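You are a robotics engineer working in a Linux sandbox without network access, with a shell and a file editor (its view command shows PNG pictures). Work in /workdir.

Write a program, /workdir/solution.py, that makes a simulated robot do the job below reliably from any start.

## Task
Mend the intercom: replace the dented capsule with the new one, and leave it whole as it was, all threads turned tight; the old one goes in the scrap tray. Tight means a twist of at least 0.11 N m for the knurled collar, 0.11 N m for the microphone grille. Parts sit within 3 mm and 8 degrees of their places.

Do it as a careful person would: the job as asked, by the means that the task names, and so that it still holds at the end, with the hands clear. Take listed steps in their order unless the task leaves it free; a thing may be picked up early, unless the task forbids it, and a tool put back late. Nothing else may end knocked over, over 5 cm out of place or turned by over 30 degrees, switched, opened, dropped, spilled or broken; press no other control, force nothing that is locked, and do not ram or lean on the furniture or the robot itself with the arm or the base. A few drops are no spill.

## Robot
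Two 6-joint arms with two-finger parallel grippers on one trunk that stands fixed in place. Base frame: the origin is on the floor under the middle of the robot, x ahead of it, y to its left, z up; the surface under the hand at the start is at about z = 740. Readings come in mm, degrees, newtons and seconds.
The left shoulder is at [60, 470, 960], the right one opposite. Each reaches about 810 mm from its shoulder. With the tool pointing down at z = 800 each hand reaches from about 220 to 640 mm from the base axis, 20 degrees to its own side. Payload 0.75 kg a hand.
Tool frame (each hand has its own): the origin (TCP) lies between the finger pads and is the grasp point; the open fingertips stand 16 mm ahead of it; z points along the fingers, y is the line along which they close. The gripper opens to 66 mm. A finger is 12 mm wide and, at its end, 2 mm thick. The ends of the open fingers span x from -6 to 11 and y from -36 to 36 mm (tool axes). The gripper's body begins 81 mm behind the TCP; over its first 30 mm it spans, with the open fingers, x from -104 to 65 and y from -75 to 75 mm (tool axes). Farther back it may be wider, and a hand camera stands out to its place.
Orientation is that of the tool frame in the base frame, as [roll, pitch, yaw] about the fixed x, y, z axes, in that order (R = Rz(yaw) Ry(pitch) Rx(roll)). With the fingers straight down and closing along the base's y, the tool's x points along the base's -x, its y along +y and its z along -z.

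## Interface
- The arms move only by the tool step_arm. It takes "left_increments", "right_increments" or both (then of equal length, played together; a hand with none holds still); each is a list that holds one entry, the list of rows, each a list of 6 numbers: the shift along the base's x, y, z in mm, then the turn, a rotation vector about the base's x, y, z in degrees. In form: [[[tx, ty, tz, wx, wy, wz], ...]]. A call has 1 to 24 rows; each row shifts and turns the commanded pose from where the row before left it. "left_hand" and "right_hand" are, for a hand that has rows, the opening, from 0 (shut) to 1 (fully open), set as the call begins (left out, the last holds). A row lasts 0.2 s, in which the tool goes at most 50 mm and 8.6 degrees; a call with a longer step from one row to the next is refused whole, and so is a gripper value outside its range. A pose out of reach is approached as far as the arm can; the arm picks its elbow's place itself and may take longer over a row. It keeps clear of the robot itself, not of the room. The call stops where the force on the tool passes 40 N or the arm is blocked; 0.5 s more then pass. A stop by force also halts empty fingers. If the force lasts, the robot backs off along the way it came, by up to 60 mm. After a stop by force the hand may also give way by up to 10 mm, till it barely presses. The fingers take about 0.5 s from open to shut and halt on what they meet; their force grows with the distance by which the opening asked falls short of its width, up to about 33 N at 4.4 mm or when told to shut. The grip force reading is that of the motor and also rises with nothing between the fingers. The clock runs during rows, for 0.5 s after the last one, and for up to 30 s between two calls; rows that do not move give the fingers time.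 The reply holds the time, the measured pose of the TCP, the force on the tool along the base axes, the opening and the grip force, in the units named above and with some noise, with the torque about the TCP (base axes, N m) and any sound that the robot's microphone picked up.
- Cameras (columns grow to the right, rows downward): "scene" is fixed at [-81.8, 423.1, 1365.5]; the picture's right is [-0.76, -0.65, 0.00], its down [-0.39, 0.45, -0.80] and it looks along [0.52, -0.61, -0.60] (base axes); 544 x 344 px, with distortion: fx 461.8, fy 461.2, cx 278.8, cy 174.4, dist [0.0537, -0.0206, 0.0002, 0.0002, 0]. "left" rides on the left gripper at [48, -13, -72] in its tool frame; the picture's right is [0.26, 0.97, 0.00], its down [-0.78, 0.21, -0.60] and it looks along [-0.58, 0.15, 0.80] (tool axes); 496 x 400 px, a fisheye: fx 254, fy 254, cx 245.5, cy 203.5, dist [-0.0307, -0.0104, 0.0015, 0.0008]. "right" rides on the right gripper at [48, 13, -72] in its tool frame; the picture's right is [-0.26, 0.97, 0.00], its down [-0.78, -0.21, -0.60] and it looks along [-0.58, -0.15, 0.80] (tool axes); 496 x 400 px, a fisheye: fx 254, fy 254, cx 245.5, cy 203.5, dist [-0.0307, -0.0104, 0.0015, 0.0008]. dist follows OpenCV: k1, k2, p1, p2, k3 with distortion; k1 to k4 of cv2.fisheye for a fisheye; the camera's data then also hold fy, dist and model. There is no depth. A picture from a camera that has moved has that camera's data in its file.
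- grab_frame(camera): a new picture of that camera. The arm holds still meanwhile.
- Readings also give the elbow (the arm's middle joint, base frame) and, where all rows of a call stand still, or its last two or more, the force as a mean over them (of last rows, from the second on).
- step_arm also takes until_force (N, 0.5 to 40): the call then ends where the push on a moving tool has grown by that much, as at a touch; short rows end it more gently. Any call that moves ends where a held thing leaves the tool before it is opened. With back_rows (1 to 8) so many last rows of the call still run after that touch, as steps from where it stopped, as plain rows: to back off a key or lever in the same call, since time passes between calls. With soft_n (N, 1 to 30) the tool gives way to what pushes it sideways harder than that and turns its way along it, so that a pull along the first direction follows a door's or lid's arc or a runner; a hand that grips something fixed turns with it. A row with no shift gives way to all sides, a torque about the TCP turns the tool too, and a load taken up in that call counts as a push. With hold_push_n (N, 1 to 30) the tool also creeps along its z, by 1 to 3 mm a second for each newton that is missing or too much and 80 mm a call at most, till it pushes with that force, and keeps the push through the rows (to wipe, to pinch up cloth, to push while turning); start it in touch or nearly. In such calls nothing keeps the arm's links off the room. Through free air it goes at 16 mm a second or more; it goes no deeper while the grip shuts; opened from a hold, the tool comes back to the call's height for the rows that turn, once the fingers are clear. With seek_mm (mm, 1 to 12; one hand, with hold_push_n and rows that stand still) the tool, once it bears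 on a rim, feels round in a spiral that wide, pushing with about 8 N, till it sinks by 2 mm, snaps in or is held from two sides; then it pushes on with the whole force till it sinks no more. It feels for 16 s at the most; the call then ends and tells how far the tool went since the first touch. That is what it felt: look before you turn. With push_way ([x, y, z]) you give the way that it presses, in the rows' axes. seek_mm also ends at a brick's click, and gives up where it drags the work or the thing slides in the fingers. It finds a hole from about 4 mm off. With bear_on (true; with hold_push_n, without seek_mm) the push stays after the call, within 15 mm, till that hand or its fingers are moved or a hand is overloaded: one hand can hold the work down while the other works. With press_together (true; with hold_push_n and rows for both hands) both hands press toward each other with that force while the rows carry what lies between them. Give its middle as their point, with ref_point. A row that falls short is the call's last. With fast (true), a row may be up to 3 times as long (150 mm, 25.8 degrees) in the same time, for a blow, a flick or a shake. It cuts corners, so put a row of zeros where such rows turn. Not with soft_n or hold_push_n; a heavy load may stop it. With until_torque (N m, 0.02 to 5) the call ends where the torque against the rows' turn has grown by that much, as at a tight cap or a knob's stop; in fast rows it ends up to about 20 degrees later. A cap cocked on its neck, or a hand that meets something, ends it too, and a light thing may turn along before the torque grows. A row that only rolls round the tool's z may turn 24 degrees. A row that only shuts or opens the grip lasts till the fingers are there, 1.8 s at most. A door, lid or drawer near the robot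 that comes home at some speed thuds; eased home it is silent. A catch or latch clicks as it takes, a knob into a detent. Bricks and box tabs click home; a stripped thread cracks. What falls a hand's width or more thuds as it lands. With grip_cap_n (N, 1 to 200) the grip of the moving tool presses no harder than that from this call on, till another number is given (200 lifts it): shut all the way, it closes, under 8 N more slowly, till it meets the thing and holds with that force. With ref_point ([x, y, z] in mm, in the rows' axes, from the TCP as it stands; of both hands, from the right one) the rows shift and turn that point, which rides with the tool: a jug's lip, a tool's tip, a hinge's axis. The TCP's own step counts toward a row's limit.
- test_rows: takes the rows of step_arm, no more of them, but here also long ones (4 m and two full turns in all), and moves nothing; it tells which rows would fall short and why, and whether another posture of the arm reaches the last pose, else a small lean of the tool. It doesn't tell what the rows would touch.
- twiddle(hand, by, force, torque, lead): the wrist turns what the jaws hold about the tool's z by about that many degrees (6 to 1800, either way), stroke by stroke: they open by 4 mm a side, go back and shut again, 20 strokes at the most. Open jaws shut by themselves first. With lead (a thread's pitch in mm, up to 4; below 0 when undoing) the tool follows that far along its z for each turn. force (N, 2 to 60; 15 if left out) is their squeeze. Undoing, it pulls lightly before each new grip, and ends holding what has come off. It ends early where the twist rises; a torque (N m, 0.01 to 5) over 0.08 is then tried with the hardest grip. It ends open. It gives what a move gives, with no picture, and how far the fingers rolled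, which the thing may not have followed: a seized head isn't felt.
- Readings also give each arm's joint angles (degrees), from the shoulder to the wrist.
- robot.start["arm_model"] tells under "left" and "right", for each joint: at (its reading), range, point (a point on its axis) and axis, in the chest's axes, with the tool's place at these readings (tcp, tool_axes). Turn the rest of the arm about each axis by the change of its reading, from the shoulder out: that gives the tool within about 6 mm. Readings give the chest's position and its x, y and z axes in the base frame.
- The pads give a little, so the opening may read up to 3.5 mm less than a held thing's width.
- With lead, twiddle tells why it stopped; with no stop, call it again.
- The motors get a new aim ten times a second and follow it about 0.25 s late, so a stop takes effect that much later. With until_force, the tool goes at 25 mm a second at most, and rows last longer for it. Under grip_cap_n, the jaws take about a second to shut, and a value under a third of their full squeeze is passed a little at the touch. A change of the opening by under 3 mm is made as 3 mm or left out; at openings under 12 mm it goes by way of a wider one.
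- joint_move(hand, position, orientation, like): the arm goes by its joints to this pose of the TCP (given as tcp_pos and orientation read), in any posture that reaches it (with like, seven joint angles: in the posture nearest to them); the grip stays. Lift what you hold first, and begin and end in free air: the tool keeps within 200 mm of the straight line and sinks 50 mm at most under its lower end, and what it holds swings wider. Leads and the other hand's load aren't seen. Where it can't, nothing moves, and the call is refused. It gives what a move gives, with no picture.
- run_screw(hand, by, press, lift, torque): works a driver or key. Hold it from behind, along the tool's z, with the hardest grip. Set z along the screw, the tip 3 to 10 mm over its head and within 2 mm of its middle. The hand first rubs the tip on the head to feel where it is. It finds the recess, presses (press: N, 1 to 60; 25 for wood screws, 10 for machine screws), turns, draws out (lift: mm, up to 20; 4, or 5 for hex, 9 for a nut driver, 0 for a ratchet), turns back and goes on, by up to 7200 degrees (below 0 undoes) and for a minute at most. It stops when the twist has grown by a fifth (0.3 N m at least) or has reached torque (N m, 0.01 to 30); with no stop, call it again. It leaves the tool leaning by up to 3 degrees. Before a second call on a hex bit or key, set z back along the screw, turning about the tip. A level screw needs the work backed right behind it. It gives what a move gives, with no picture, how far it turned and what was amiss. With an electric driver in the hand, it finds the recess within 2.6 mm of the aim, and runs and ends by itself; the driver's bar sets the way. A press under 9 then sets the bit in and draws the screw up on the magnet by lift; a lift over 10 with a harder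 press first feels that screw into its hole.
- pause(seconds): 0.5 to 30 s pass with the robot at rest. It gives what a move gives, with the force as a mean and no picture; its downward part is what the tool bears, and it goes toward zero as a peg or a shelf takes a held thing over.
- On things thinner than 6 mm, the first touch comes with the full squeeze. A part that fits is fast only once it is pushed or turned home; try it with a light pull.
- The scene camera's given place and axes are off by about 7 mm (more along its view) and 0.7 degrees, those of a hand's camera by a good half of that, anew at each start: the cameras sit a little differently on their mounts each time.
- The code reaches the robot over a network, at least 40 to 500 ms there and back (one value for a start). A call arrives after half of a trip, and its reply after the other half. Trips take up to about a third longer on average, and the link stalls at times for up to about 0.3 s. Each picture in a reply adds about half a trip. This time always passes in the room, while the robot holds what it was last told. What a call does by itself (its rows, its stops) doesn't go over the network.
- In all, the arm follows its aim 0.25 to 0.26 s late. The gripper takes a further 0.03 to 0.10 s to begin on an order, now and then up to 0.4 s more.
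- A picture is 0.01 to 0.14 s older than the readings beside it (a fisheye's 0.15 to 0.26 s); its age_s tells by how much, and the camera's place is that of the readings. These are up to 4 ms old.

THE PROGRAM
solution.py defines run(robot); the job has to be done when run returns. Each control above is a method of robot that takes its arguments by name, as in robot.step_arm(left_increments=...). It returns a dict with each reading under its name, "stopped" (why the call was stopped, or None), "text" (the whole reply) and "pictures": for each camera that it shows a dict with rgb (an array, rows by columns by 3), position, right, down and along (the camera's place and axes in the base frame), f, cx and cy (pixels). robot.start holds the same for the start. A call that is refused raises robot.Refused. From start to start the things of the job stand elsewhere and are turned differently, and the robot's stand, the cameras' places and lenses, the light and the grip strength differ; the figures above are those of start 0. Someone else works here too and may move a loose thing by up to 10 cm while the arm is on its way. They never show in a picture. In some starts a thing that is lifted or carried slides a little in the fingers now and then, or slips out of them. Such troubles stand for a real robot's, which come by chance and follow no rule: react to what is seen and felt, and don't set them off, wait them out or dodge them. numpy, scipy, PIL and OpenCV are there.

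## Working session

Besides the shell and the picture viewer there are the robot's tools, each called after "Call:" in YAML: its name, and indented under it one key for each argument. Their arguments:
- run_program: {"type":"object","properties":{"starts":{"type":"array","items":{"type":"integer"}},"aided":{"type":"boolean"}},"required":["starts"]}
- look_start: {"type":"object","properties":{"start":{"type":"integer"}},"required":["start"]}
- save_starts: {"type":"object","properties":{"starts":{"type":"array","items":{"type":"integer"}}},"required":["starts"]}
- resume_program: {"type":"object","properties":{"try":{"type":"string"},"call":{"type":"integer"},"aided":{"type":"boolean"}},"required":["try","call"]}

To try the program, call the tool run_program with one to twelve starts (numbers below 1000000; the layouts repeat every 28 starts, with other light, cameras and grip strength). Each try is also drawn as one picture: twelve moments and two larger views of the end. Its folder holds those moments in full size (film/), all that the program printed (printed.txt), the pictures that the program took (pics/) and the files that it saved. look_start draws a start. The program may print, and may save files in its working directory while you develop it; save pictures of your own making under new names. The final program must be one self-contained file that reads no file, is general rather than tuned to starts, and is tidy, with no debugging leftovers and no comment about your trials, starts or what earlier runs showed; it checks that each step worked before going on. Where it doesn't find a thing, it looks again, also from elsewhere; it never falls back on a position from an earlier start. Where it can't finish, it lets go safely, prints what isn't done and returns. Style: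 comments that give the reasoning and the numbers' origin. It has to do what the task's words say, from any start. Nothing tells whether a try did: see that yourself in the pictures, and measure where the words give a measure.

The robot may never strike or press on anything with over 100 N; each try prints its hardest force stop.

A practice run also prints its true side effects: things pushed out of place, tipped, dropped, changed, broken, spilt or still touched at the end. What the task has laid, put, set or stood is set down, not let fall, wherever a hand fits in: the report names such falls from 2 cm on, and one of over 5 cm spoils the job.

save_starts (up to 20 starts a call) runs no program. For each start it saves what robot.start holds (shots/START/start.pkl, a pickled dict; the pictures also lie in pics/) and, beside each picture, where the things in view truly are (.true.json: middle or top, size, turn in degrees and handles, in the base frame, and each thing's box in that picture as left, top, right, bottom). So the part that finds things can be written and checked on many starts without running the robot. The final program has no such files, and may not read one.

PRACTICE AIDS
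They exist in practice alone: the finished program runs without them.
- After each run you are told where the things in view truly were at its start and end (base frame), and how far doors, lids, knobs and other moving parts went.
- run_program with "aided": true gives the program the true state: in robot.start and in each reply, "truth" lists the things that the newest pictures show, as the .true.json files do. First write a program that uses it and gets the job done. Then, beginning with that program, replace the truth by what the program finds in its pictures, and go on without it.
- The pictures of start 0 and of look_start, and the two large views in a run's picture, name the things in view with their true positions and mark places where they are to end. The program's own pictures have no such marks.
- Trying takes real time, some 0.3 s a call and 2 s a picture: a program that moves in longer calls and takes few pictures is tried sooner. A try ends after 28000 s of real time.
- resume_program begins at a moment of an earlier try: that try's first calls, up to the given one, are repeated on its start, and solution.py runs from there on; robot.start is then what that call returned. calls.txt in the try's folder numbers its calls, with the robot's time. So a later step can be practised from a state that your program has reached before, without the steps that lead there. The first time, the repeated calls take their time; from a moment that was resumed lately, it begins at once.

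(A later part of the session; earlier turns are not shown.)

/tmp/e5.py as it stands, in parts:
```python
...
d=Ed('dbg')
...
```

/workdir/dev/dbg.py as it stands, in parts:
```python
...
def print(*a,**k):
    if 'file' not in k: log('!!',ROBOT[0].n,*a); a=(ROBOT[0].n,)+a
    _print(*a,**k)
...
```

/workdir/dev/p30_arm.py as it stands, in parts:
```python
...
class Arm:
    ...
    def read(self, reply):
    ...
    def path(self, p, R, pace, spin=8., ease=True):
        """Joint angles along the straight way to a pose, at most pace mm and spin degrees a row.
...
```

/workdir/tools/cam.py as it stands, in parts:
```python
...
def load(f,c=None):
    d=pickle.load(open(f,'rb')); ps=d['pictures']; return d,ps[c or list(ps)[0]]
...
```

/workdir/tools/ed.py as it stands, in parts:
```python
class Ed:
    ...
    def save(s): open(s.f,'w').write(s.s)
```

View /workdir/runs/085_start278/film.png

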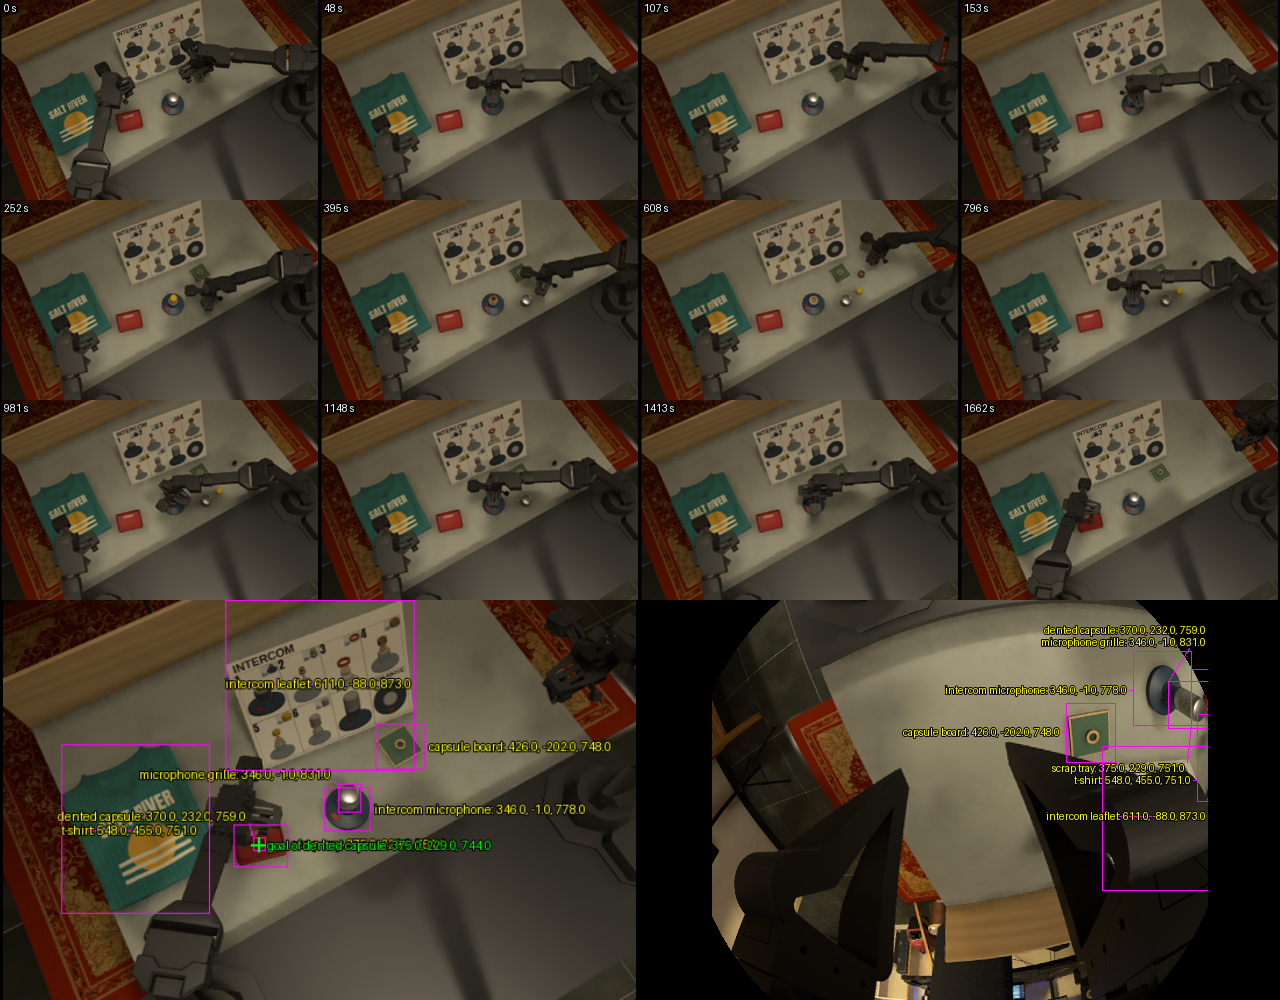

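```bash
cd /workdir; ls runs/085_start278/pics | head -12; cat runs/085_start278/pics/$(ls runs/085_start278/pics | grep json | sed -n 10p); echo; awk '{print $4}' runs/085_start278/calls.txt | sort | uniq -c; for s in 277 278 279 280 282; do echo $s; grep -n "joint_move" runs/085_start$s/calls.txt | tr '\n' ';'; echo; awk 'NF>4' runs/085_start$s/calls.txt | head; done
```

```text
000_left.json
000_left.png
000_right.json
000_right.png
000_scene.json
000_scene.png
009_right.json
009_right.png
011_right.json
011_right.png
014_right.json
014_right.png
{"position": [308.8, -27.6, 960.5], "right": [-0.6968, 0.7172, -0.0067], "down": [0.5621, 0.5519, 0.6159], "along": [0.4454, 0.4255, -0.7878], "f": 254.0, "cx": 245.5, "cy": 203.5, "fy": 254.0, "dist": [-0.0307, -0.0104, 0.0015, 0.0008], "model": "fisheye", "age_s": 0.181}
    140 grab_frame
      6 joint_move
    847 step_arm
     28 test_rows
277
1:1 0.8 s joint_move;4:4 7.7 s joint_move;729:729 971.0 s joint_move;785:785 1059.6 s joint_move;
278
1:1 0.9 s joint_move;4:4 6.9 s joint_move;143:143 289.8 s joint_move;148:148 297.1 s joint_move;669:669 1118.3 s joint_move;954:954 1549.7 s joint_move;
279
1:1 0.9 s joint_move;4:4 8.0 s joint_move;191:191 357.8 s joint_move;196:196 363.1 s joint_move;609:609 954.2 s joint_move;
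280
1:1 0.8 s joint_move;4:4 7.1 s joint_move;143:143 272.1 s joint_move;172:172 330.9 s joint_move;861:861 1303.9 s joint_move;
282
1:1 0.9 s joint_move;4:4 8.2 s joint_move;436:436 778.8 s joint_move;440:440 782.9 s joint_move;670:670 1140.5 s joint_move;671:671 1141.5 s joint_move;
```

```bash
cd /workdir; cat > tools/sheet.py <<'E'
import sys,glob,os,re
from PIL import Image,ImageDraw
def pics(folder):
    out=[]
    for f in glob.glob(folder+'/pics/*.png'):
        m=re.match(r'(\d+)_(\w+)\.png',os.path.basename(f)); out.append((int(m[1]),f))
    return sorted(out)
def row(folder,call,before=3,after=3):
    p=pics(folder); i=next((k for k,(n,_) in enumerate(p) if n>=call),len(p))
    return p[max(i-before,0):i+after]
if __name__=='__main__':
    rows=[]
    for a in sys.argv[2:]:
        f,c,*r=a.split(':'); rows.append((f,row('runs/'+f,int(c),*map(int,r))))
    W,H=310,250; n=max(len(r) for _,r in rows)
    im=Image.new('RGB',(W*n,H*len(rows))); d=ImageDraw.Draw(im)
    for j,(f,r) in enumerate(rows):
        for i,(k,p) in enumerate(r):
            im.paste(Image.open(p).resize((W,H)),(W*i,H*j)); d.text((W*i+3,H*j+3),f'{f[-3:]} #{k}',fill='yellow')
    im.save(sys.argv[1])
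E
ls runs/085_start278/pics | grep png | sed -n 20,40p | tr '\n' ' '; grep grab runs/085_start278/calls.txt | sed -n 15,40p | tr '\n' ';'
python3 tools/sheet.py /tmp/w/a.png 085_start277:729 085_start278:143 085_start279:191 085_start280:143 085_start282:436
```

```text
088_right.png 1021_left.png 1030_left.png 1032_left.png 1034_left.png 1039_left.png 1043_left.png 1049_left.png 1051_left.png 1053_left.png 1057_left.png 1063_left.png 1067_left.png 107_right.png 1084_left.png 117_right.png 121_right.png 126_right.png 135_right.png 137_right.png 145_right.png 54 123.9 s grab_frame;57 131.1 s grab_frame;67 147.7 s grab_frame;83 174.2 s grab_frame;92 192.5 s grab_frame;95 197.9 s grab_frame;100 206.1 s grab_frame;107 222.4 s grab_frame;109 228.6 s grab_frame;116 244.5 s grab_frame;131 267.6 s grab_frame;133 272.0 s grab_frame;138 280.0 s grab_frame;150 299.7 s grab_frame;152 305.2 s grab_frame;157 315.8 s grab_frame;162 327.0 s grab_frame;167 339.1 s grab_frame;170 345.0 s grab_frame;172 348.3 s grab_frame;179 360.6 s grab_frame;181 365.0 s grab_frame;187 375.8 s grab_frame;205 407.1 s grab_frame;208 413.2 s grab_frame;219 430.7 s grab_frame;
```

View /tmp/w/a.png

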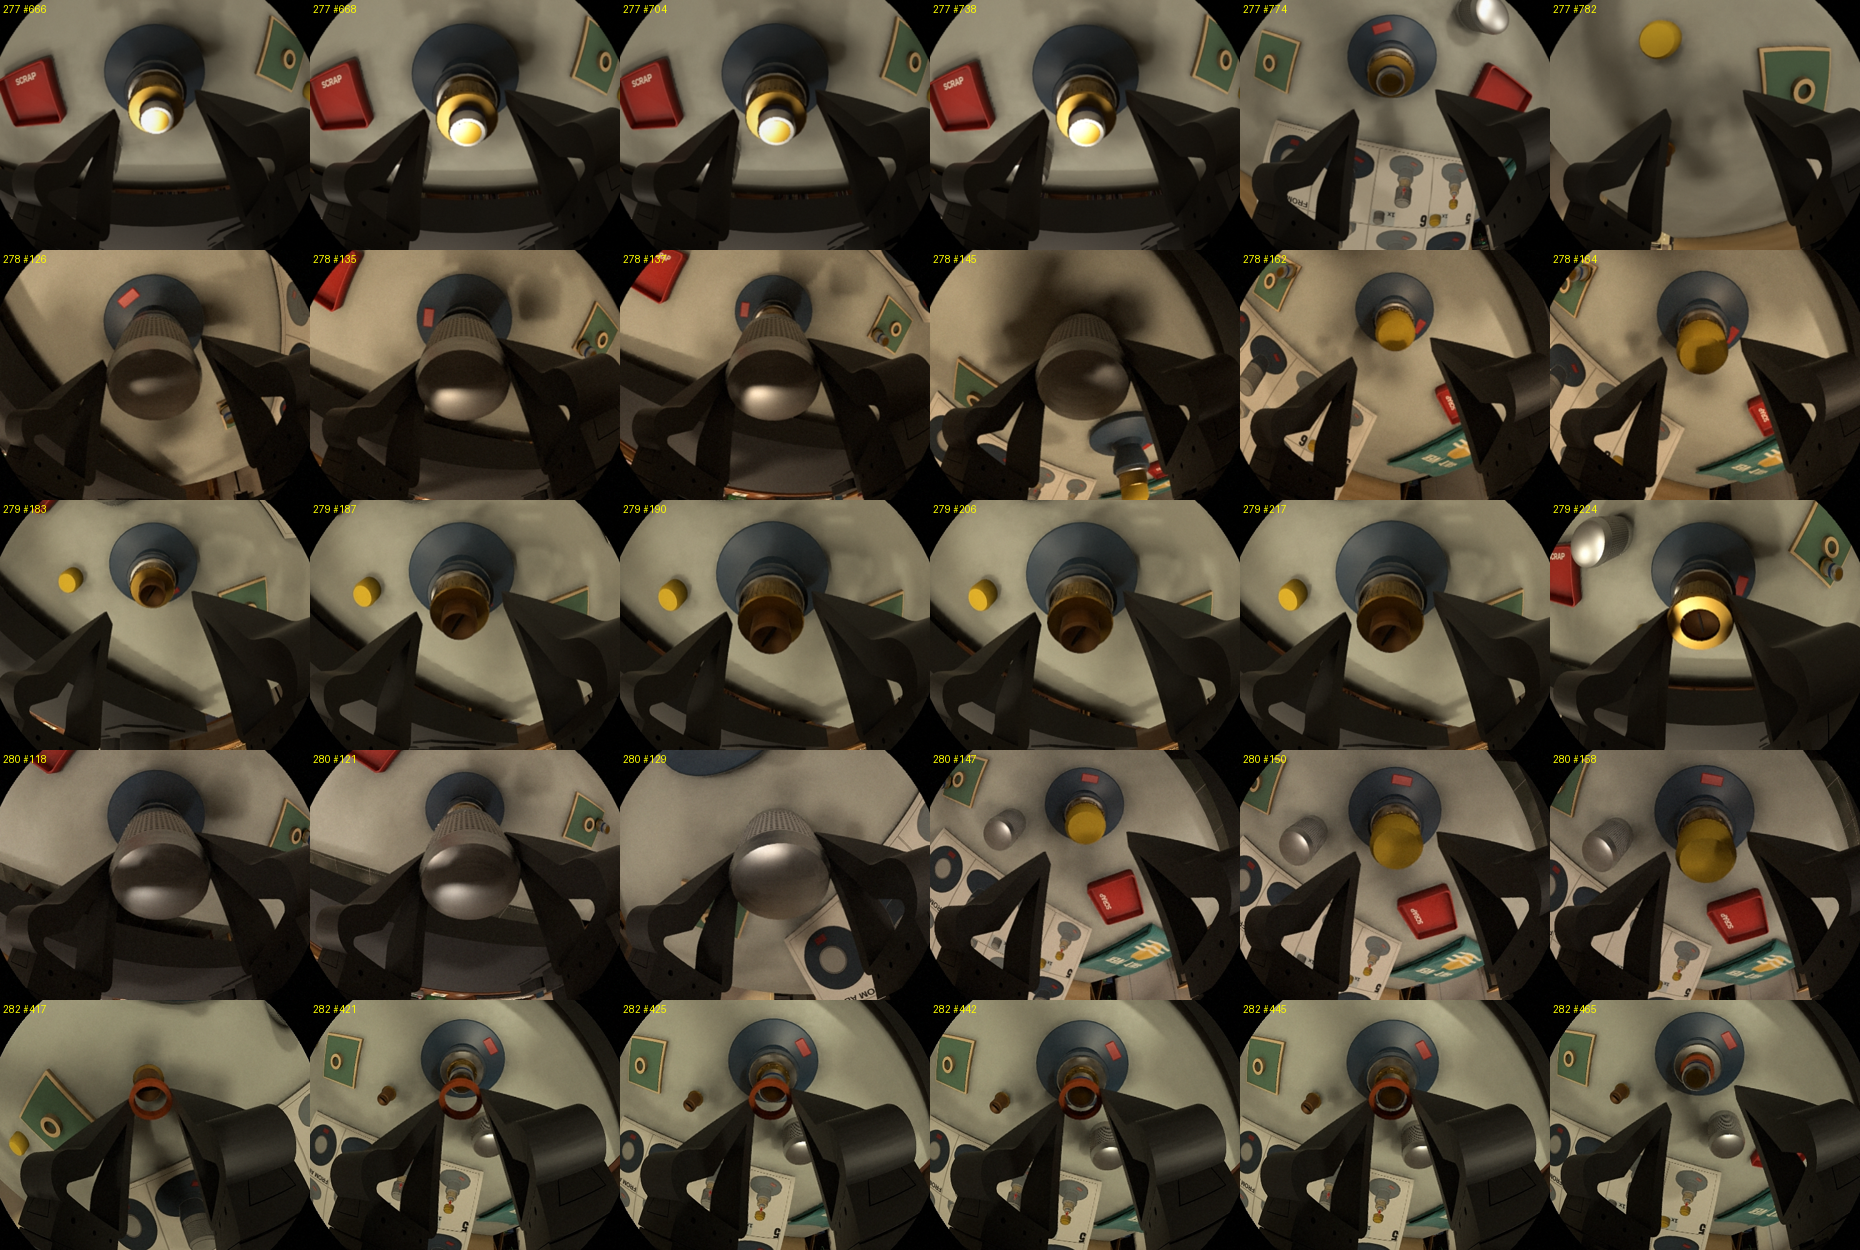

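```bash
cd /workdir; python3 - <<'E'
import re
s=open('tools/sheet.py').read()
s=s.replace("    return sorted(out)\n","""    out=[f for n,f in sorted(out) if n]
    calls=[int(l.split()[0]) for l in open(folder+'/calls.txt') if 'grab_frame' in l]
    assert len(calls)==len(out),(len(calls),len(out))
    return list(zip(calls,out))
""")
open('tools/sheet.py','w').write(s)
E
python3 tools/sheet.py /tmp/w/a.png 085_start277:729:2:4 085_start278:143:2:4 085_start279:191:2:4 085_start280:172:4:2 085_start282:436:2:4
```

```text
(no output)
```

View /tmp/w/a.png

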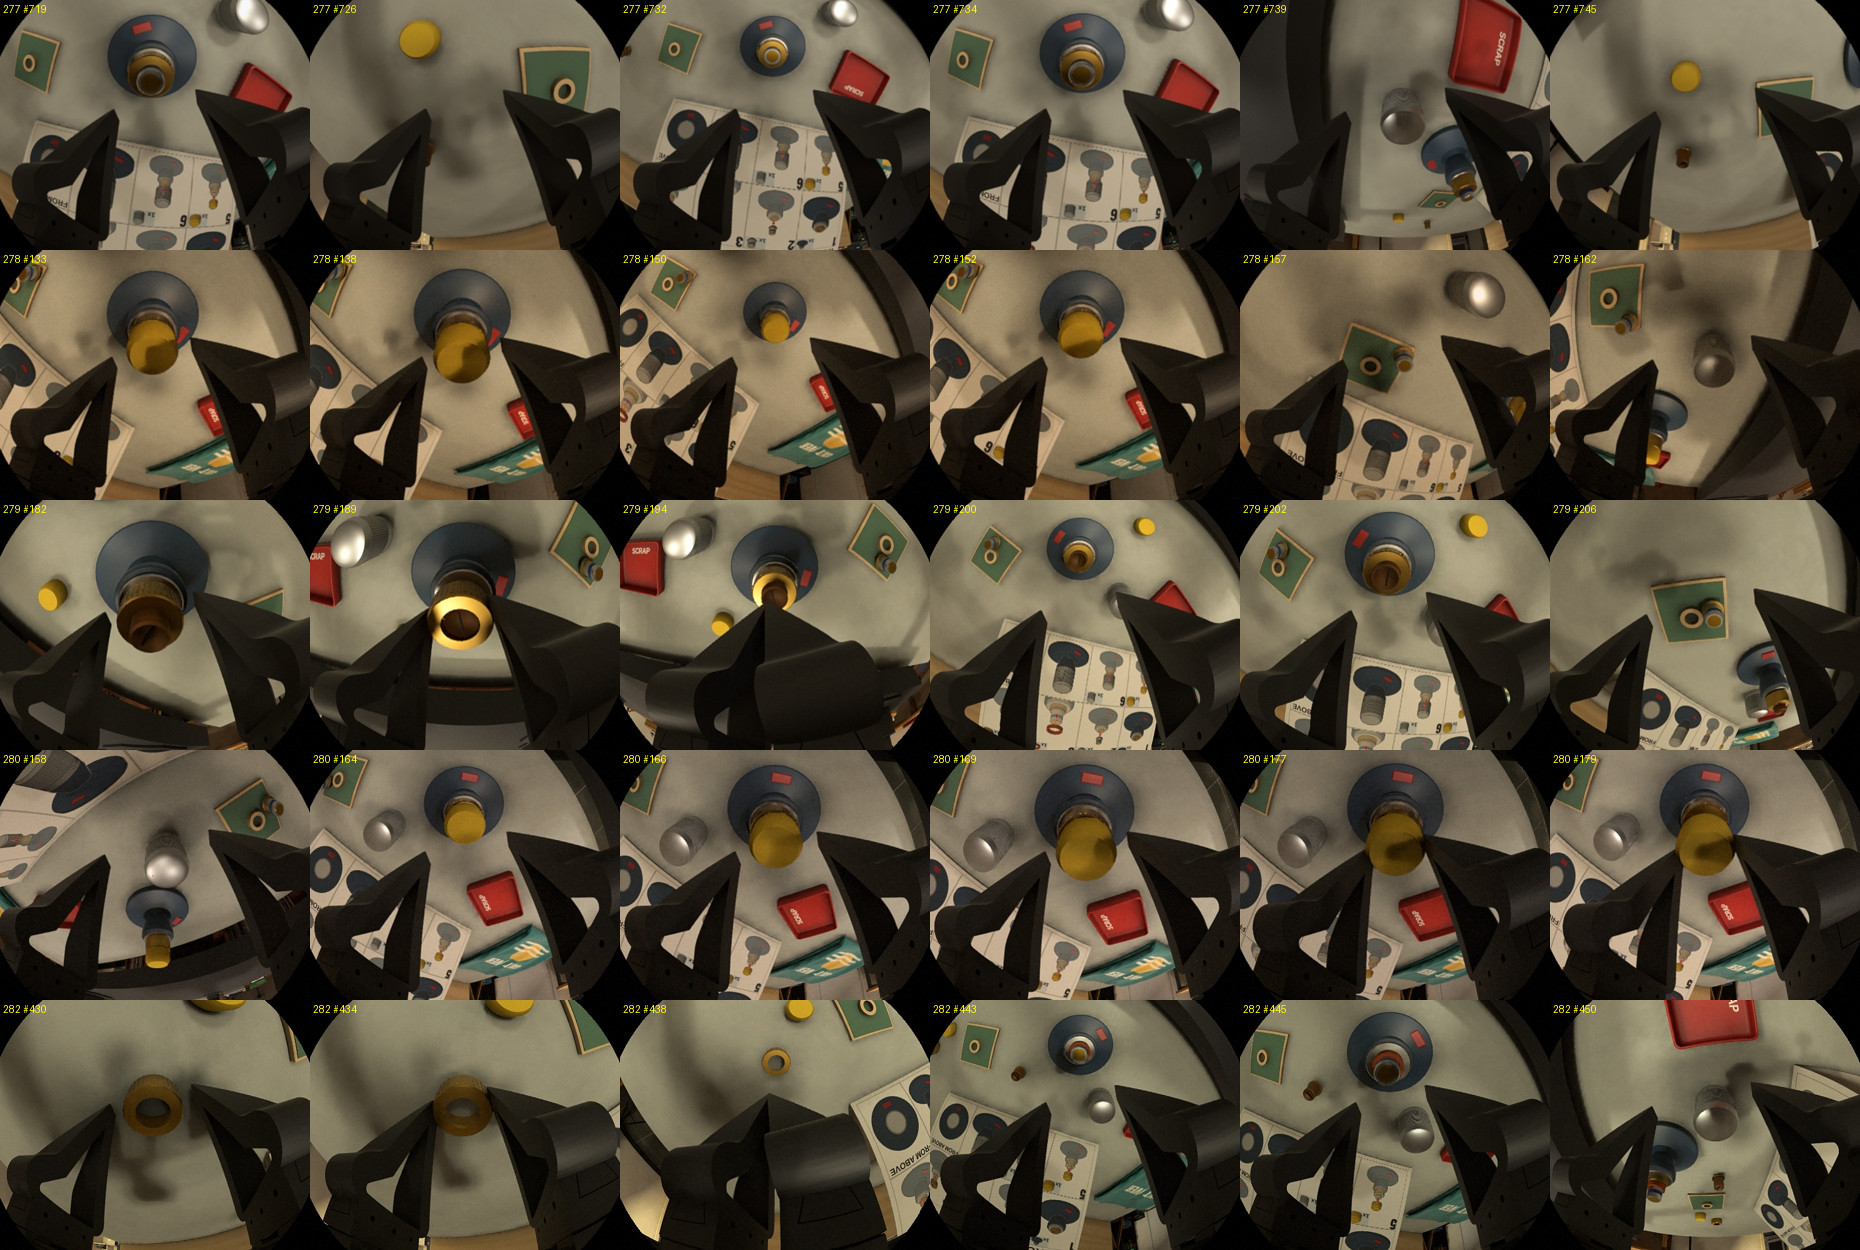

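```bash
cd /workdir; grep -n "def look_down" -A16 dev/p50_hand.py; cat > tools/seat.py <<'E'
import sys,json,re,numpy as np,cv2
sys.path.insert(0,'/workdir/tools')
from sheet import pics
from PIL import Image,ImageDraw
MIC={275:(460,-45),276:(325,-116),277:(382,-225),278:(347,2),279:(359,-210),280:(346,-50),281:(366,-116),282:(322,-155),283:(353,-125),284:(388,-207),285:(362,-68),286:(334,-69)}
for s,xy in MIC.items():
    out=[]
    for c,f in pics(f'runs/085_start{s}'):
        j=json.load(open(f[:-3]+'json')); p=np.array(j['position'])
        if np.hypot(*(p[:2]-xy))<110 and 925<p[2]<985: out.append(f"{c}:{p[2]:.0f}/{np.hypot(*(p[:2]-xy)):.0f}")
    print(s,' '.join(out))
E
python3 tools/seat.py | head -3
```

```text
138:    def look_down(self, p, height, yaw=0., ahead=-15.):
139-        """A picture of a place, so far ahead of the fingers, or from as near as the arm and the leaflet allow."""
140-        R, back = pose(self.arm.bearing(p) + yaw), unit(flat(self.arm.shoulder - p))
141-        p = flat(p) + ahead * R[:, 0] + UP * (self.foot[2] + height)
142-        for _ in range(60):
143-            if norm(p + UP * TOOL - self.arm.shoulder) < REACH - 10 and (
144-                    self.table is None or self.table.off_leaflet(np.r_[BODY, [TIP * UP]] @ R.T + p).min() > 30):
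145-                break
146-            p = p + 5 * back
147-        self.travel(np.maximum(p, [NEAR - 40, -np.inf, 0]), R)
148-        return self.arm.look()
149-
150-    def see(self, view, body, radius, tilt=0.5):
151-        """The body as this picture shows it, within radius mm of where it should be."""
152-        others = [self.held.moved(*view.tool)] if self.held else []
153-        # Heights are read right to 4 mm with the tool upright, and to 16 mm with it leaning far.
154-        depth = min(radius, 4 + 14 * norm(view.tool[0][:2, 2]))
275 24:973/80 26:962/79 28:970/84 42:980/62 45:940/59 64:981/16 66:927/17 117:927/25 119:974/27 140:970/82 143:933/81 153:931/81 155:944/81 178:954/17 230:948/29 254:962/81 256:926/80 269:931/83 309:940/82 311:926/82 335:948/76 360:958/80 363:940/80 368:933/81 369:934/81 383:943/76 407:959/85 411:948/84 420:940/86 421:940/86 443:942/77 448:954/30 576:944/72 606:965/83 608:947/82 616:939/82 618:939/82 632:956/76 655:984/89 659:972/88 665:964/88 667:964/88 709:963/77 714:972/31 717:927/31 820:963/77 822:975/81 827:980/100 830:940/97 856:983/84 858:973/80
276 24:970/34 26:961/36 28:972/37 204:974/55 207:925/54 242:926/51 244:971/49 266:970/46 269:931/46 278:926/47 280:942/48 303:953/54 346:948/50 367:961/47 384:927/46 427:940/47 453:942/36 483:955/43 486:939/44 488:932/43 489:932/43 507:941/36 526:959/48 528:945/48 531:937/48 532:938/48 569:943/36 574:953/49 691:939/37 713:958/46 716:944/46 719:937/46 725:936/46 739:950/37 762:970/48 764:962/48 766:961/48 797:960/36 802:975/50 804:927/48 919:960/36 921:970/35
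277 24:973/35 26:961/35 28:970/35 236:972/51 279:968/50 301:970/47 305:934/47 322:929/47 324:941/46 348:953/52 390:948/49 411:964/46 415:925/44 426:925/45 428:932/47 468:939/45 471:931/46 480:925/45 496:943/34 520:957/43 523:938/43 528:931/45 530:931/45 550:942/35 574:962/47 576:942/49 582:936/50 584:936/50 606:941/37 611:953/49 719:943/37 734:953/36 792:959/45 794:944/46 801:937/46 803:937/46 817:956/37 842:969/51 844:963/50 848:963/50 882:960/37 887:973/48 889:926/49 1008:960/39 1010:971/36
```

```bash
cd /workdir; cat > tools/seat.py <<'E'
import sys,json,re,numpy as np,cv2
sys.path.insert(0,'/workdir/tools')
from sheet import pics
from PIL import Image,ImageDraw
MIC={275:(460,-45),276:(325,-116),277:(382,-225),278:(347,2),279:(359,-210),280:(346,-50),281:(366,-116),282:(322,-155),283:(353,-125),284:(388,-207),285:(362,-68),286:(334,-69)}
rows=[]
for s,xy in MIC.items():
    P=[(c,f,np.array(json.load(open(f[:-3]+'json'))['position'])) for c,f in pics(f'runs/085_start{s}')]
    P=[(c,f,p[2],np.hypot(*(p[:2]-xy))) for c,f,p in P if np.hypot(*(p[:2]-xy))<110]
    if s==275: sel=[x for x in P if x[0] in (383,443,576,632,709,820)]
    else:
        ref=[x for x in P if 950<x[2]<975][1]
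        sel=[x for x in P if x[0]>330 and ref[2]-26<x[2]<ref[2]+4 and abs(x[3]-ref[3])<6.5]
    print(s,[(c,round(z),round(d)) for c,f,z,d in sel]); rows.append((s,sel))
W=150; n=max(len(r) for _,r in rows)
for part in (0,1):
    im=Image.new('RGB',(W*n,W*6)); d=ImageDraw.Draw(im)
    for j,(s,r) in enumerate(rows[6*part:6*part+6]):
        for i,(c,f,z,_) in enumerate(r):
            a=np.array(Image.open(f).convert('RGB').crop((150,10,340,200)).resize((W,W),Image.LANCZOS)).astype(float)
            im.paste(Image.fromarray((255*(a/255)**0.75).astype('uint8')),(W*i,W*j)); d.text((W*i+2,W*j+2),f'{s} #{c}',fill='yellow')
    im.save(f'/tmp/w/s{part}.png')
E
python3 tools/seat.py
```

```text
275 [(383, 943, 76), (443, 942, 77), (576, 944, 72), (632, 956, 76), (709, 963, 77), (820, 963, 77)]
276 [(453, 942, 36), (507, 941, 36), (569, 943, 36), (691, 939, 37), (739, 950, 37), (797, 960, 36), (919, 960, 36)]
277 [(496, 943, 34), (550, 942, 35), (606, 941, 37), (719, 943, 37), (734, 953, 36), (817, 956, 37), (882, 960, 37), (1008, 960, 39)]
278 [(354, 935, 47), (387, 943, 42), (413, 954, 47), (418, 936, 48), (461, 956, 48), (465, 941, 48), (474, 936, 48), (477, 936, 48), (514, 959, 46), (643, 943, 43), (676, 956, 49), (680, 942, 49), (683, 935, 49), (685, 935, 49), (731, 960, 52), (732, 960, 52), (766, 960, 49), (895, 962, 48), (970, 958, 48)]
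279 [(341, 941, 34), (400, 940, 33), (467, 943, 34), (584, 944, 34), (641, 952, 34), (718, 962, 34), (828, 961, 35), (837, 965, 31)]
280 [(345, 940, 38), (393, 940, 38), (448, 940, 38), (565, 941, 39), (613, 951, 38), (678, 960, 38), (804, 962, 40)]
281 [(358, 944, 31), (424, 946, 33), (547, 943, 34), (594, 952, 34), (659, 962, 33), (783, 959, 34)]
282 [(339, 944, 35), (416, 945, 35), (445, 954, 35), (537, 943, 33), (654, 945, 34), (707, 957, 35), (781, 962, 34)]
283 [(369, 945, 35), (430, 942, 34), (543, 942, 38), (591, 950, 35), (665, 960, 35), (780, 960, 37)]
284 [(379, 942, 33), (432, 942, 32), (489, 942, 32), (612, 941, 33), (660, 951, 32), (726, 960, 33), (854, 959, 34)]
285 [(501, 939, 35), (555, 945, 35), (620, 943, 35), (719, 943, 37), (767, 950, 36), (838, 962, 37), (959, 962, 37)]
286 [(592, 940, 35), (654, 945, 36), (714, 940, 35), (825, 942, 36), (849, 959, 44), (875, 951, 35), (950, 960, 36), (1076, 959, 39)]
```

View /tmp/w/s0.png

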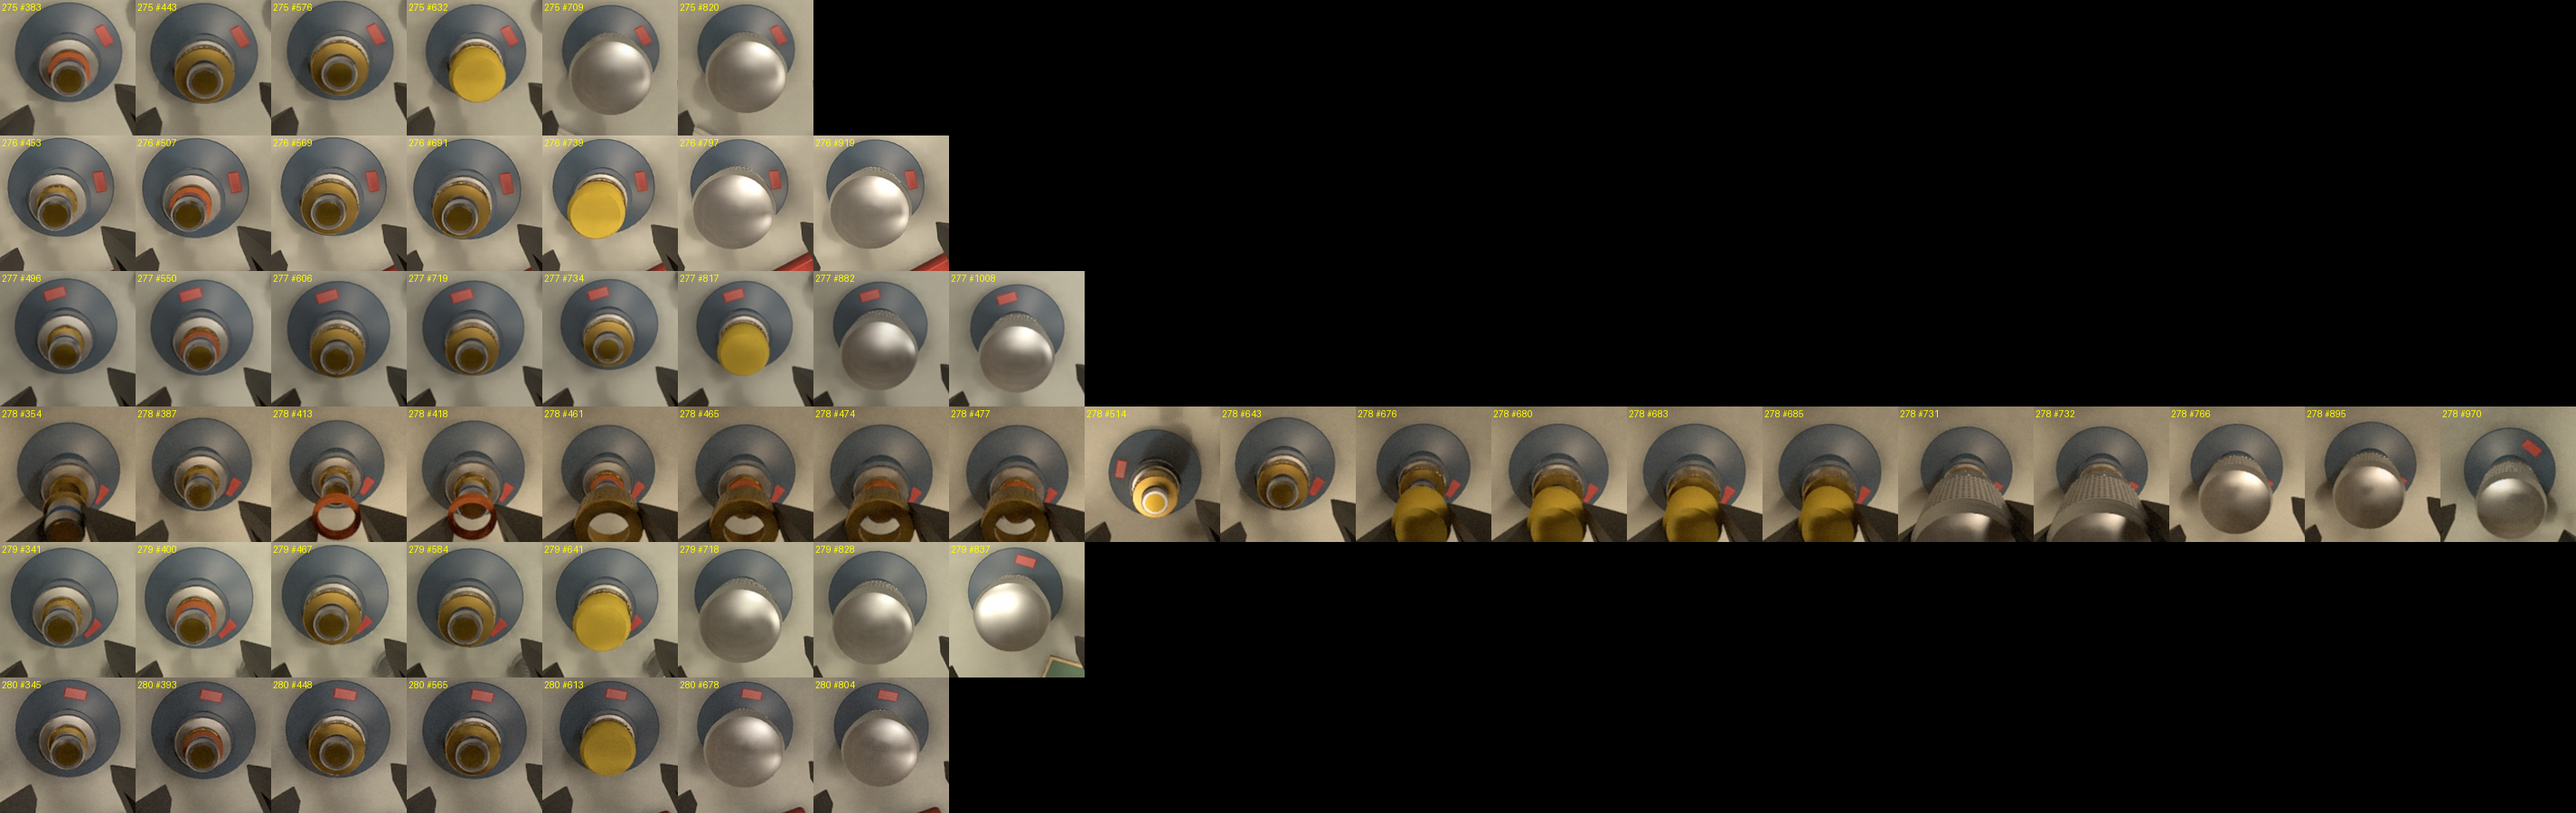

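View /tmp/w/s1.png

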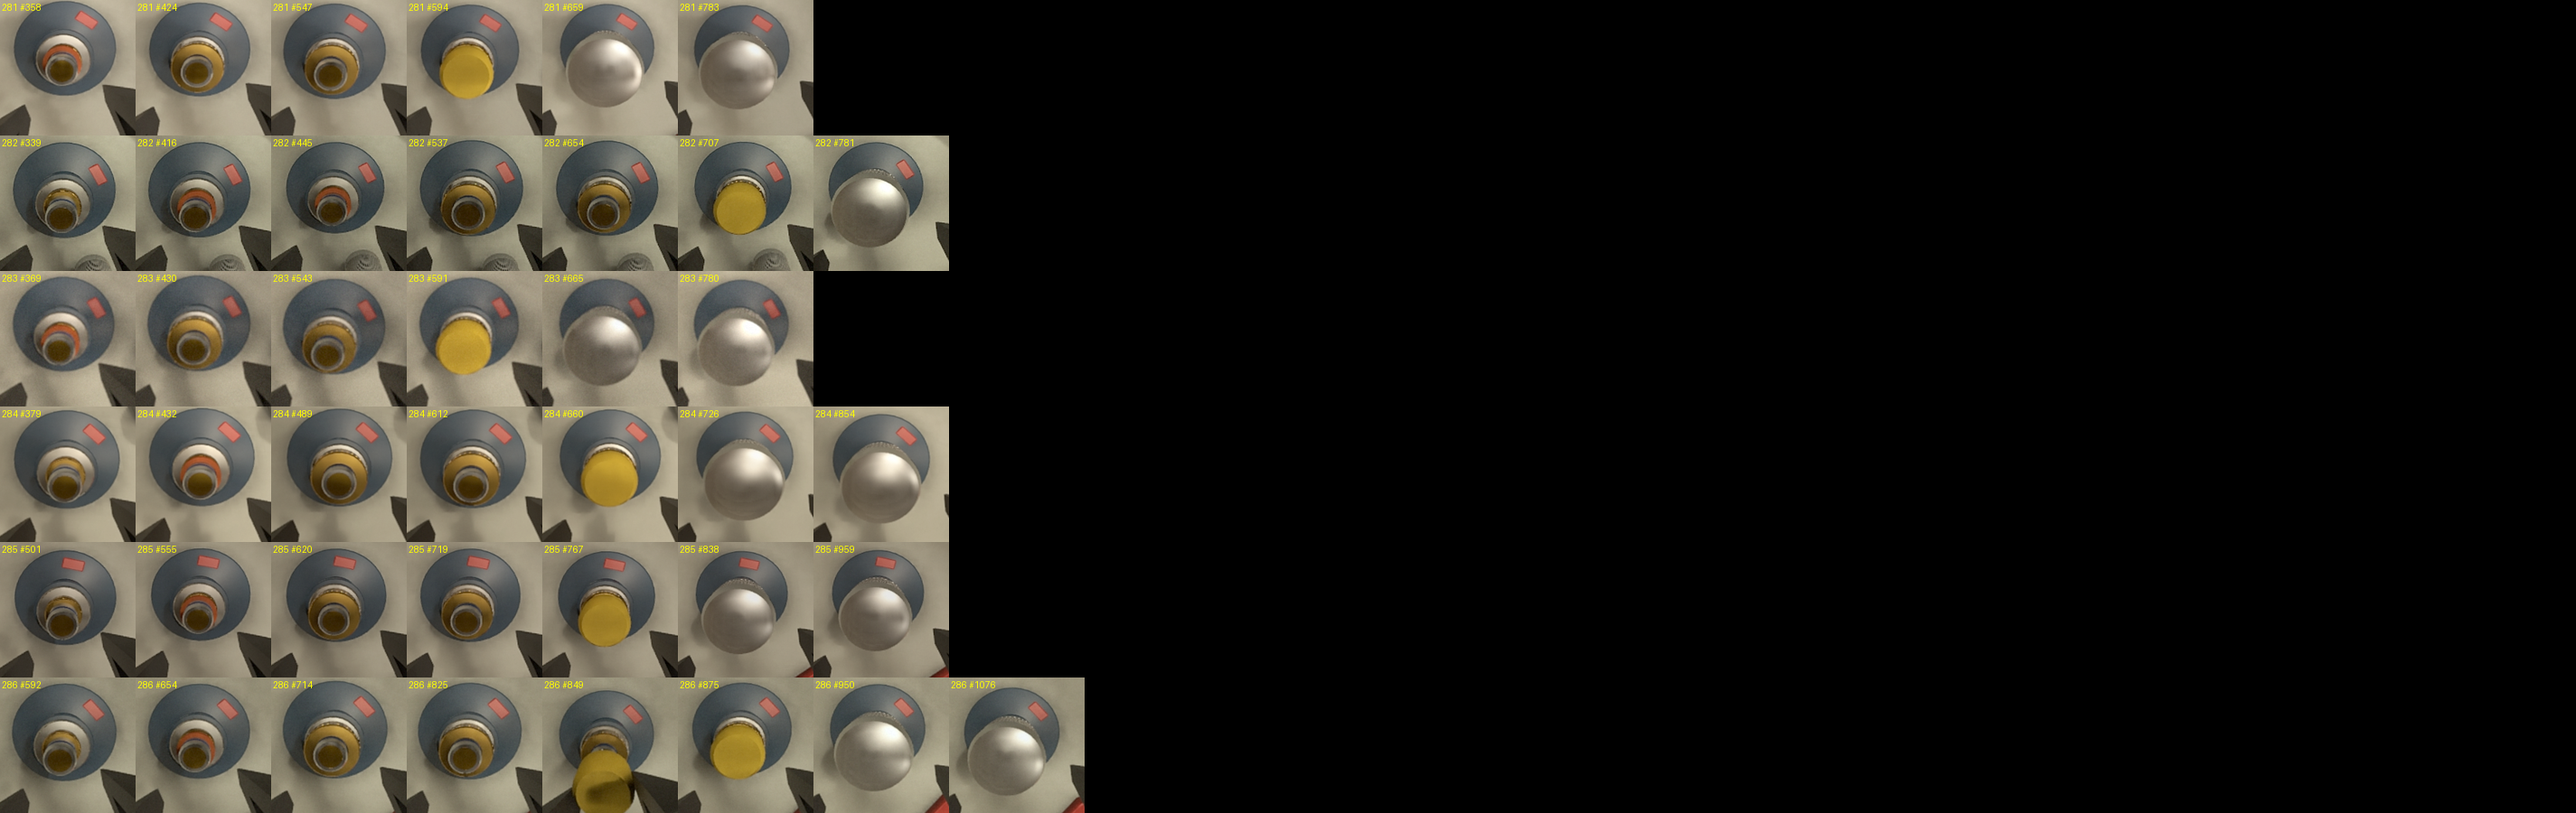

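```bash
cd /workdir; grep -n "def let_go" -A22 dev/p50_hand.py; grep -n "def relax" -A14 dev/p30_arm.py;  grep -n "def send" -A32 dev/p30_arm.py; grep -n "def read" -A22 dev/p30_arm.py; awk '$1>=668 && $1<=691 {printf "%s:%.1f%s ", $1, $2-p, substr($4,1,1)} {p=$2}' runs/085_start276/calls.txt; echo; awk '$1>=896 && $1<=919 {printf "%s:%.1f%s ", $1, $2-p, substr($4,1,1)} {p=$2}' runs/085_start276/calls.txt
```

```text
311:    def let_go(self, back=45.):
312-        arm, where = self.arm, self.held.moved(self.arm.R, self.arm.p)
313-        arm.relax()
314-        arm.grip(self.holding.opening)
315-        self.held = None
316-        if back:
317-            arm.go(arm.p - back * arm.R[:, 2], pace=8)
318-        return where
319-
320-    def pick(self, part, carrier=None, wanted=0.):
321-        """Takes a loose part from the table, or from the carrier that it sits on, with the hand leaning as wanted.
322-
323-        One that does not stand upright is taken with the hand leaning toward its top, as far as
324-        there is room, so that it can be set down more upright.
325-        """
326-        owner = carrier or part
327-        body = self.loose[owner]
328-        grip = dict(body.stack)[part] + part.grip
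329-        tipped = angle(body.axis, UP)
330-        if tipped < 30:
331-            body = Body(body.stack, body.foot)
332-            ways = [(cost + 20 * abs(lean - wanted), pose(yaw, lean))
333-                    for cost, yaw in self.yaws(body.foot) for lean in (0, -15, -30, -45)]
289:    def relax(self):
290-        self.push(0)
291-
292-    def roll(self, degrees):
293-        """Turns the last joint alone, which keeps the tool's place and any push."""
294-        p, R = self.aim
295-        return self.send([(p, R @ turn(UP * a)) for a in np.linspace(0, degrees, int(abs(degrees) / 20) + 2)[1:]])
296-
297-    def stir(self, radius):
298-        """Leads the aim twice round a level circle, rolling to and fro so that friction can't hold it."""
299-        p, R = self.aim
300-        return self.send([(p + radius * min(1, i / 4, (24 - i) / 2) * turn(30 * i * UP) @ X,
301-                           R @ turn(-15 * np.sin(np.pi * i / 6) * UP)) for i in range(1, 25)])
302-
303-    def rock(self, vector, pivot):
114:    def send(self, goals, **options):
115-        """Leads the commanded pose through these poses, a row for each; tells if it was stopped.
116-
117-        The robot takes rows to 0.1 mm and 0.01 degrees, so each makes up for the rounding of the last.
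118-        """
119-        rows, aims = [], [self.aim]
120-        for goal in goals:
121-            row = row_between(aims[-1], goal)
122-            limit = 23 if norm(row[:3]) < 0.5 and norm(np.cross(row[3:], goal[1][:, 2])) < 0.05 else 8.4
123-            for parts in range(int(max(norm(row[:3]) / 48, norm(row[3:]) / limit)) + 1, 0, -1):
124-                row = row_between(aims[-1], goal) / parts
125-                shift, spin = row[:3].round(1), row[3:].round(2)
126-                rows.append([*shift.tolist(), *spin.tolist()])
127-                aims.append((aims[-1][0] + shift, turn(spin) @ aims[-1][1]))
128-        for first in range(0, len(rows), 24):
129-            some = rows[first:first + 24]
130-            self.read(self.robot.step_arm(**{self.hand + '_increments': [some]}, **options))
131-            self.aim = aims[first + len(some)]
132-            if self.reply['stopped'] or 'out of reach' in self.reply['text']:
133-                self.sync()
134-                return True
135-        return False
136-
137-    def path(self, p, R, pace, spin=8., ease=True):
138-        """Joint angles along the straight way to a pose, at most pace mm and spin degrees a row.
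139-
140-        The last joint turns on its own, the way round that keeps it in its range.
141-        """
142-        goal = self.lean(p).T @ R
143-        shift, tip = p - self.p, turn_of(swing(self.R_read[:, 2], goal[:, 2]))
144-
145-        def along(shares):
146-            path = [self.q]
46:    def read(self, reply):
47-        self.reply = reply
48-        self.heard += ' '.join(line for line in reply.get('text', '').splitlines() if line.startswith('heard'))
49-        value = {key[len(self.hand) + 1:]: reply[key] for key in reply if key.startswith(self.hand + '_')}
50-        self.p = np.array(value['tcp_pos'], float)
51-        self.R_read = Rotation.from_euler('xyz', value['orientation'], degrees=True).as_matrix()
52-        self.q = self.joints_for(self.p, self.R_read, np.array(value['joint angles'], float)[JOINTS])
53-        self.width = float(value['gripper_width'])
54-        self.force = np.array(value.get('mean force', value['ft_force']), float)
55-        self.torque = np.array(value['torque'], float)
56-
57-    def bearing(self, p):
58-        return heading(p - self.shoulder)
59-
60-    def lean(self, p):
61-        """How the tool truly leans from its reading. That stems from the joints, so it swings with the arm."""
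62-        return turn(turn(UP * self.bearing(p)) @ self.tilt)
63-
64-    @property
65-    def R(self):
66-        return self.lean(self.p) @ self.R_read
67-
68-    def chain(self, q):
668:0.9s 669:0.7s 670:0.9s 671:0.8s 672:0.8s 673:0.8s 674:0.8s 675:0.8s 676:0.8s 677:0.9s 678:0.8s 679:0.8s 680:0.8s 681:0.8s 682:0.9s 683:0.8s 684:0.8s 685:0.8s 686:1.3s 687:1.0s 688:2.9s 689:4.2s 690:1.7s 691:0.1g 
896:0.8s 897:0.8s 898:0.8s 899:0.8s 900:0.8s 901:0.9s 902:0.7s 903:0.9s 904:0.8s 905:0.8s 906:0.8s 907:0.8s 908:0.9s 909:0.8s 910:0.8s 911:0.8s 912:0.8s 913:0.9s 914:1.2s 915:1.0s 916:2.9s 917:4.2s 918:1.7s 919:0.2g 
```

```bash
cd /workdir; sed -n '/def push/,/def relax/p' dev/p30_arm.py; python3 - <<'E'
L={275:(576,820),276:(691,919),277:(719,1008),278:(643,895),279:(584,828),280:(565,804),281:(547,783),282:(654,None),283:(543,780),284:(612,854),285:(719,959),286:(825,1076)}
for s,cs in L.items():
    R=[l.split() for l in open(f'runs/085_start{s}/calls.txt')]
    t={int(r[0]):float(r[1]) for r in R}; k={int(r[0]):r[3][0] for r in R}
    for c in cs:
        if c is None:
            g=[n for n in k if k[n]=='g' and n>781]; print(s,g); continue
        print(s,c,' '.join(f'{t[n]-t[n-1]:.1f}'+('' if k[n]=='s' else k[n]) for n in range(c-16,c+1)))
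E
```

```text
    def push(self, force, start=None):
        """Pushes straight up (N; down if below 0) from the pose as read at the start; tells if stopped.

        A lower aim alone would push aside as well, since the joints differ in stiffness. The
        height and the roll are taken as they are now, so that the force lasts where the work yields.
        """
        p, R = start or (self.p, self.R_read)
        q = np.r_[self.joints_for(flat(p) + UP * self.p[2], R, self.q)[:5], self.q[5]]
        at, _, points, axes = self.chain(q)
        lead = np.cross(axes, at - points)[:, 2] * force / 1000 / STIFF
        self.way = np.zeros(6)
        return self.send([self.chain(q + self.sag + lead + self.slack * np.clip(lead / 0.1, -1, 1))[:2]] * 3)

    def relax(self):
275 576 1.0 1.1 1.1 1.0 1.2 1.0 1.1 1.0 1.1 1.1 1.2 1.4 1.4 3.1 4.7 1.9 0.4g
275 820 1.1 1.1 1.1 1.1 1.1 1.0 1.1 1.1 1.0 1.1 1.1 1.5 1.3 3.1 4.7 1.7 0.4g
276 691 0.8 0.8 0.9 0.8 0.8 0.8 0.8 0.9 0.8 0.8 0.8 1.3 1.0 2.9 4.2 1.7 0.1g
276 919 0.9 0.8 0.8 0.8 0.8 0.9 0.8 0.8 0.8 0.8 0.9 1.2 1.0 2.9 4.2 1.7 0.2g
277 719 0.7 0.8 0.7 0.8 0.8 0.7 0.8 0.8 0.7 0.8 0.8 1.1 1.0 2.8 4.2 1.6 0.0g
277 1008 0.8 0.7 0.8 0.8 0.7 0.8 0.7 0.8 0.8 0.7 0.8 1.2 0.9 2.8 4.0 1.5 0.0g
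278 643 1.6 0.3g 3.2 1.5 1.3 1.1 1.0 1.0 0.9 0.9 0.9 1.4 1.0 2.9 2.2 1.5 0.3g
278 895 0.9 1.0 0.9 0.9 1.0 0.9 0.9 0.9 1.0 0.9 0.9 1.3 1.2 2.9 4.1 1.6 0.2g
279 584 0.8 0.8 0.9 0.8 0.8 0.8 0.8 0.8 0.8 0.8 0.9 1.2 1.0 2.9 4.0 1.5 0.1g
279 828 0.8 0.8 0.8 0.8 0.8 0.9 0.8 0.8 0.8 0.8 0.8 1.3 1.0 2.8 4.8 1.4 0.1g
280 565 0.9 0.8 0.8 0.8 0.8 0.9 0.9 0.9 0.8 0.9 0.8 1.2 1.1 2.9 4.5 1.6 0.2g
280 804 0.8 0.8 0.9 0.8 0.8 0.8 0.9 0.8 0.8 0.8 0.9 1.2 1.1 2.8 4.0 1.6 0.2g
281 547 0.8 0.8 0.8 0.8 0.8 0.7 0.8 0.8 0.8 0.8 0.8 1.2 1.0 2.8 4.7 1.6 0.1g
281 783 1.4 0.1g 4.3 1.3 1.2 0.8 0.8 0.8 0.8 0.8 0.8 1.2 1.0 2.8 3.4 1.4 0.1g
282 654 1.0 1.0 1.0 1.0 1.0 1.0 1.0 1.0 1.0 1.0 1.0 1.4 1.3 3.0 4.1 1.6 0.3g
282 [786, 789, 793, 827, 833, 859, 875, 878, 904, 906, 909, 915, 918, 920, 924, 930, 936, 957]
283 543 0.8 0.8 0.9 0.8 0.8 0.8 0.9 0.8 0.8 0.8 0.9 1.2 0.8 2.9 4.7 1.4 0.1g
283 780 0.9 0.8 0.8 0.8 0.9 0.8 0.8 0.9 0.8 0.8 0.8 1.3 0.8 2.9 3.9 1.4 0.1g
284 612 0.8 0.8 0.7 0.8 0.8 0.7 0.8 0.8 0.8 0.7 0.8 1.2 0.9 2.9 5.0 1.6 0.0g
284 854 0.7 0.8 0.8 0.7 0.8 0.8 0.7 0.8 0.8 0.8 0.7 1.2 1.0 2.7 4.5 1.6 0.0g
285 719 1.3 1.3 1.2 1.2 1.3 1.4 1.5 1.2 1.2 1.3 1.2 1.7 1.4 3.3 4.6 2.0 0.6g
285 959 1.3 1.5 1.3 1.3 1.2 1.2 1.3 1.3 1.4 1.2 1.3 1.6 1.6 3.3 4.5 2.2 0.7g
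286 825 1.2 1.2 1.2 1.2 1.2 1.3 1.1 1.2 1.2 1.3 1.2 1.6 1.5 3.2 4.9 2.0 0.6g
286 1076 1.2 1.2 1.2 1.2 1.1 1.2 1.3 1.2 1.2 1.2 1.3 1.6 1.4 3.2 4.9 2.0 0.5g
```

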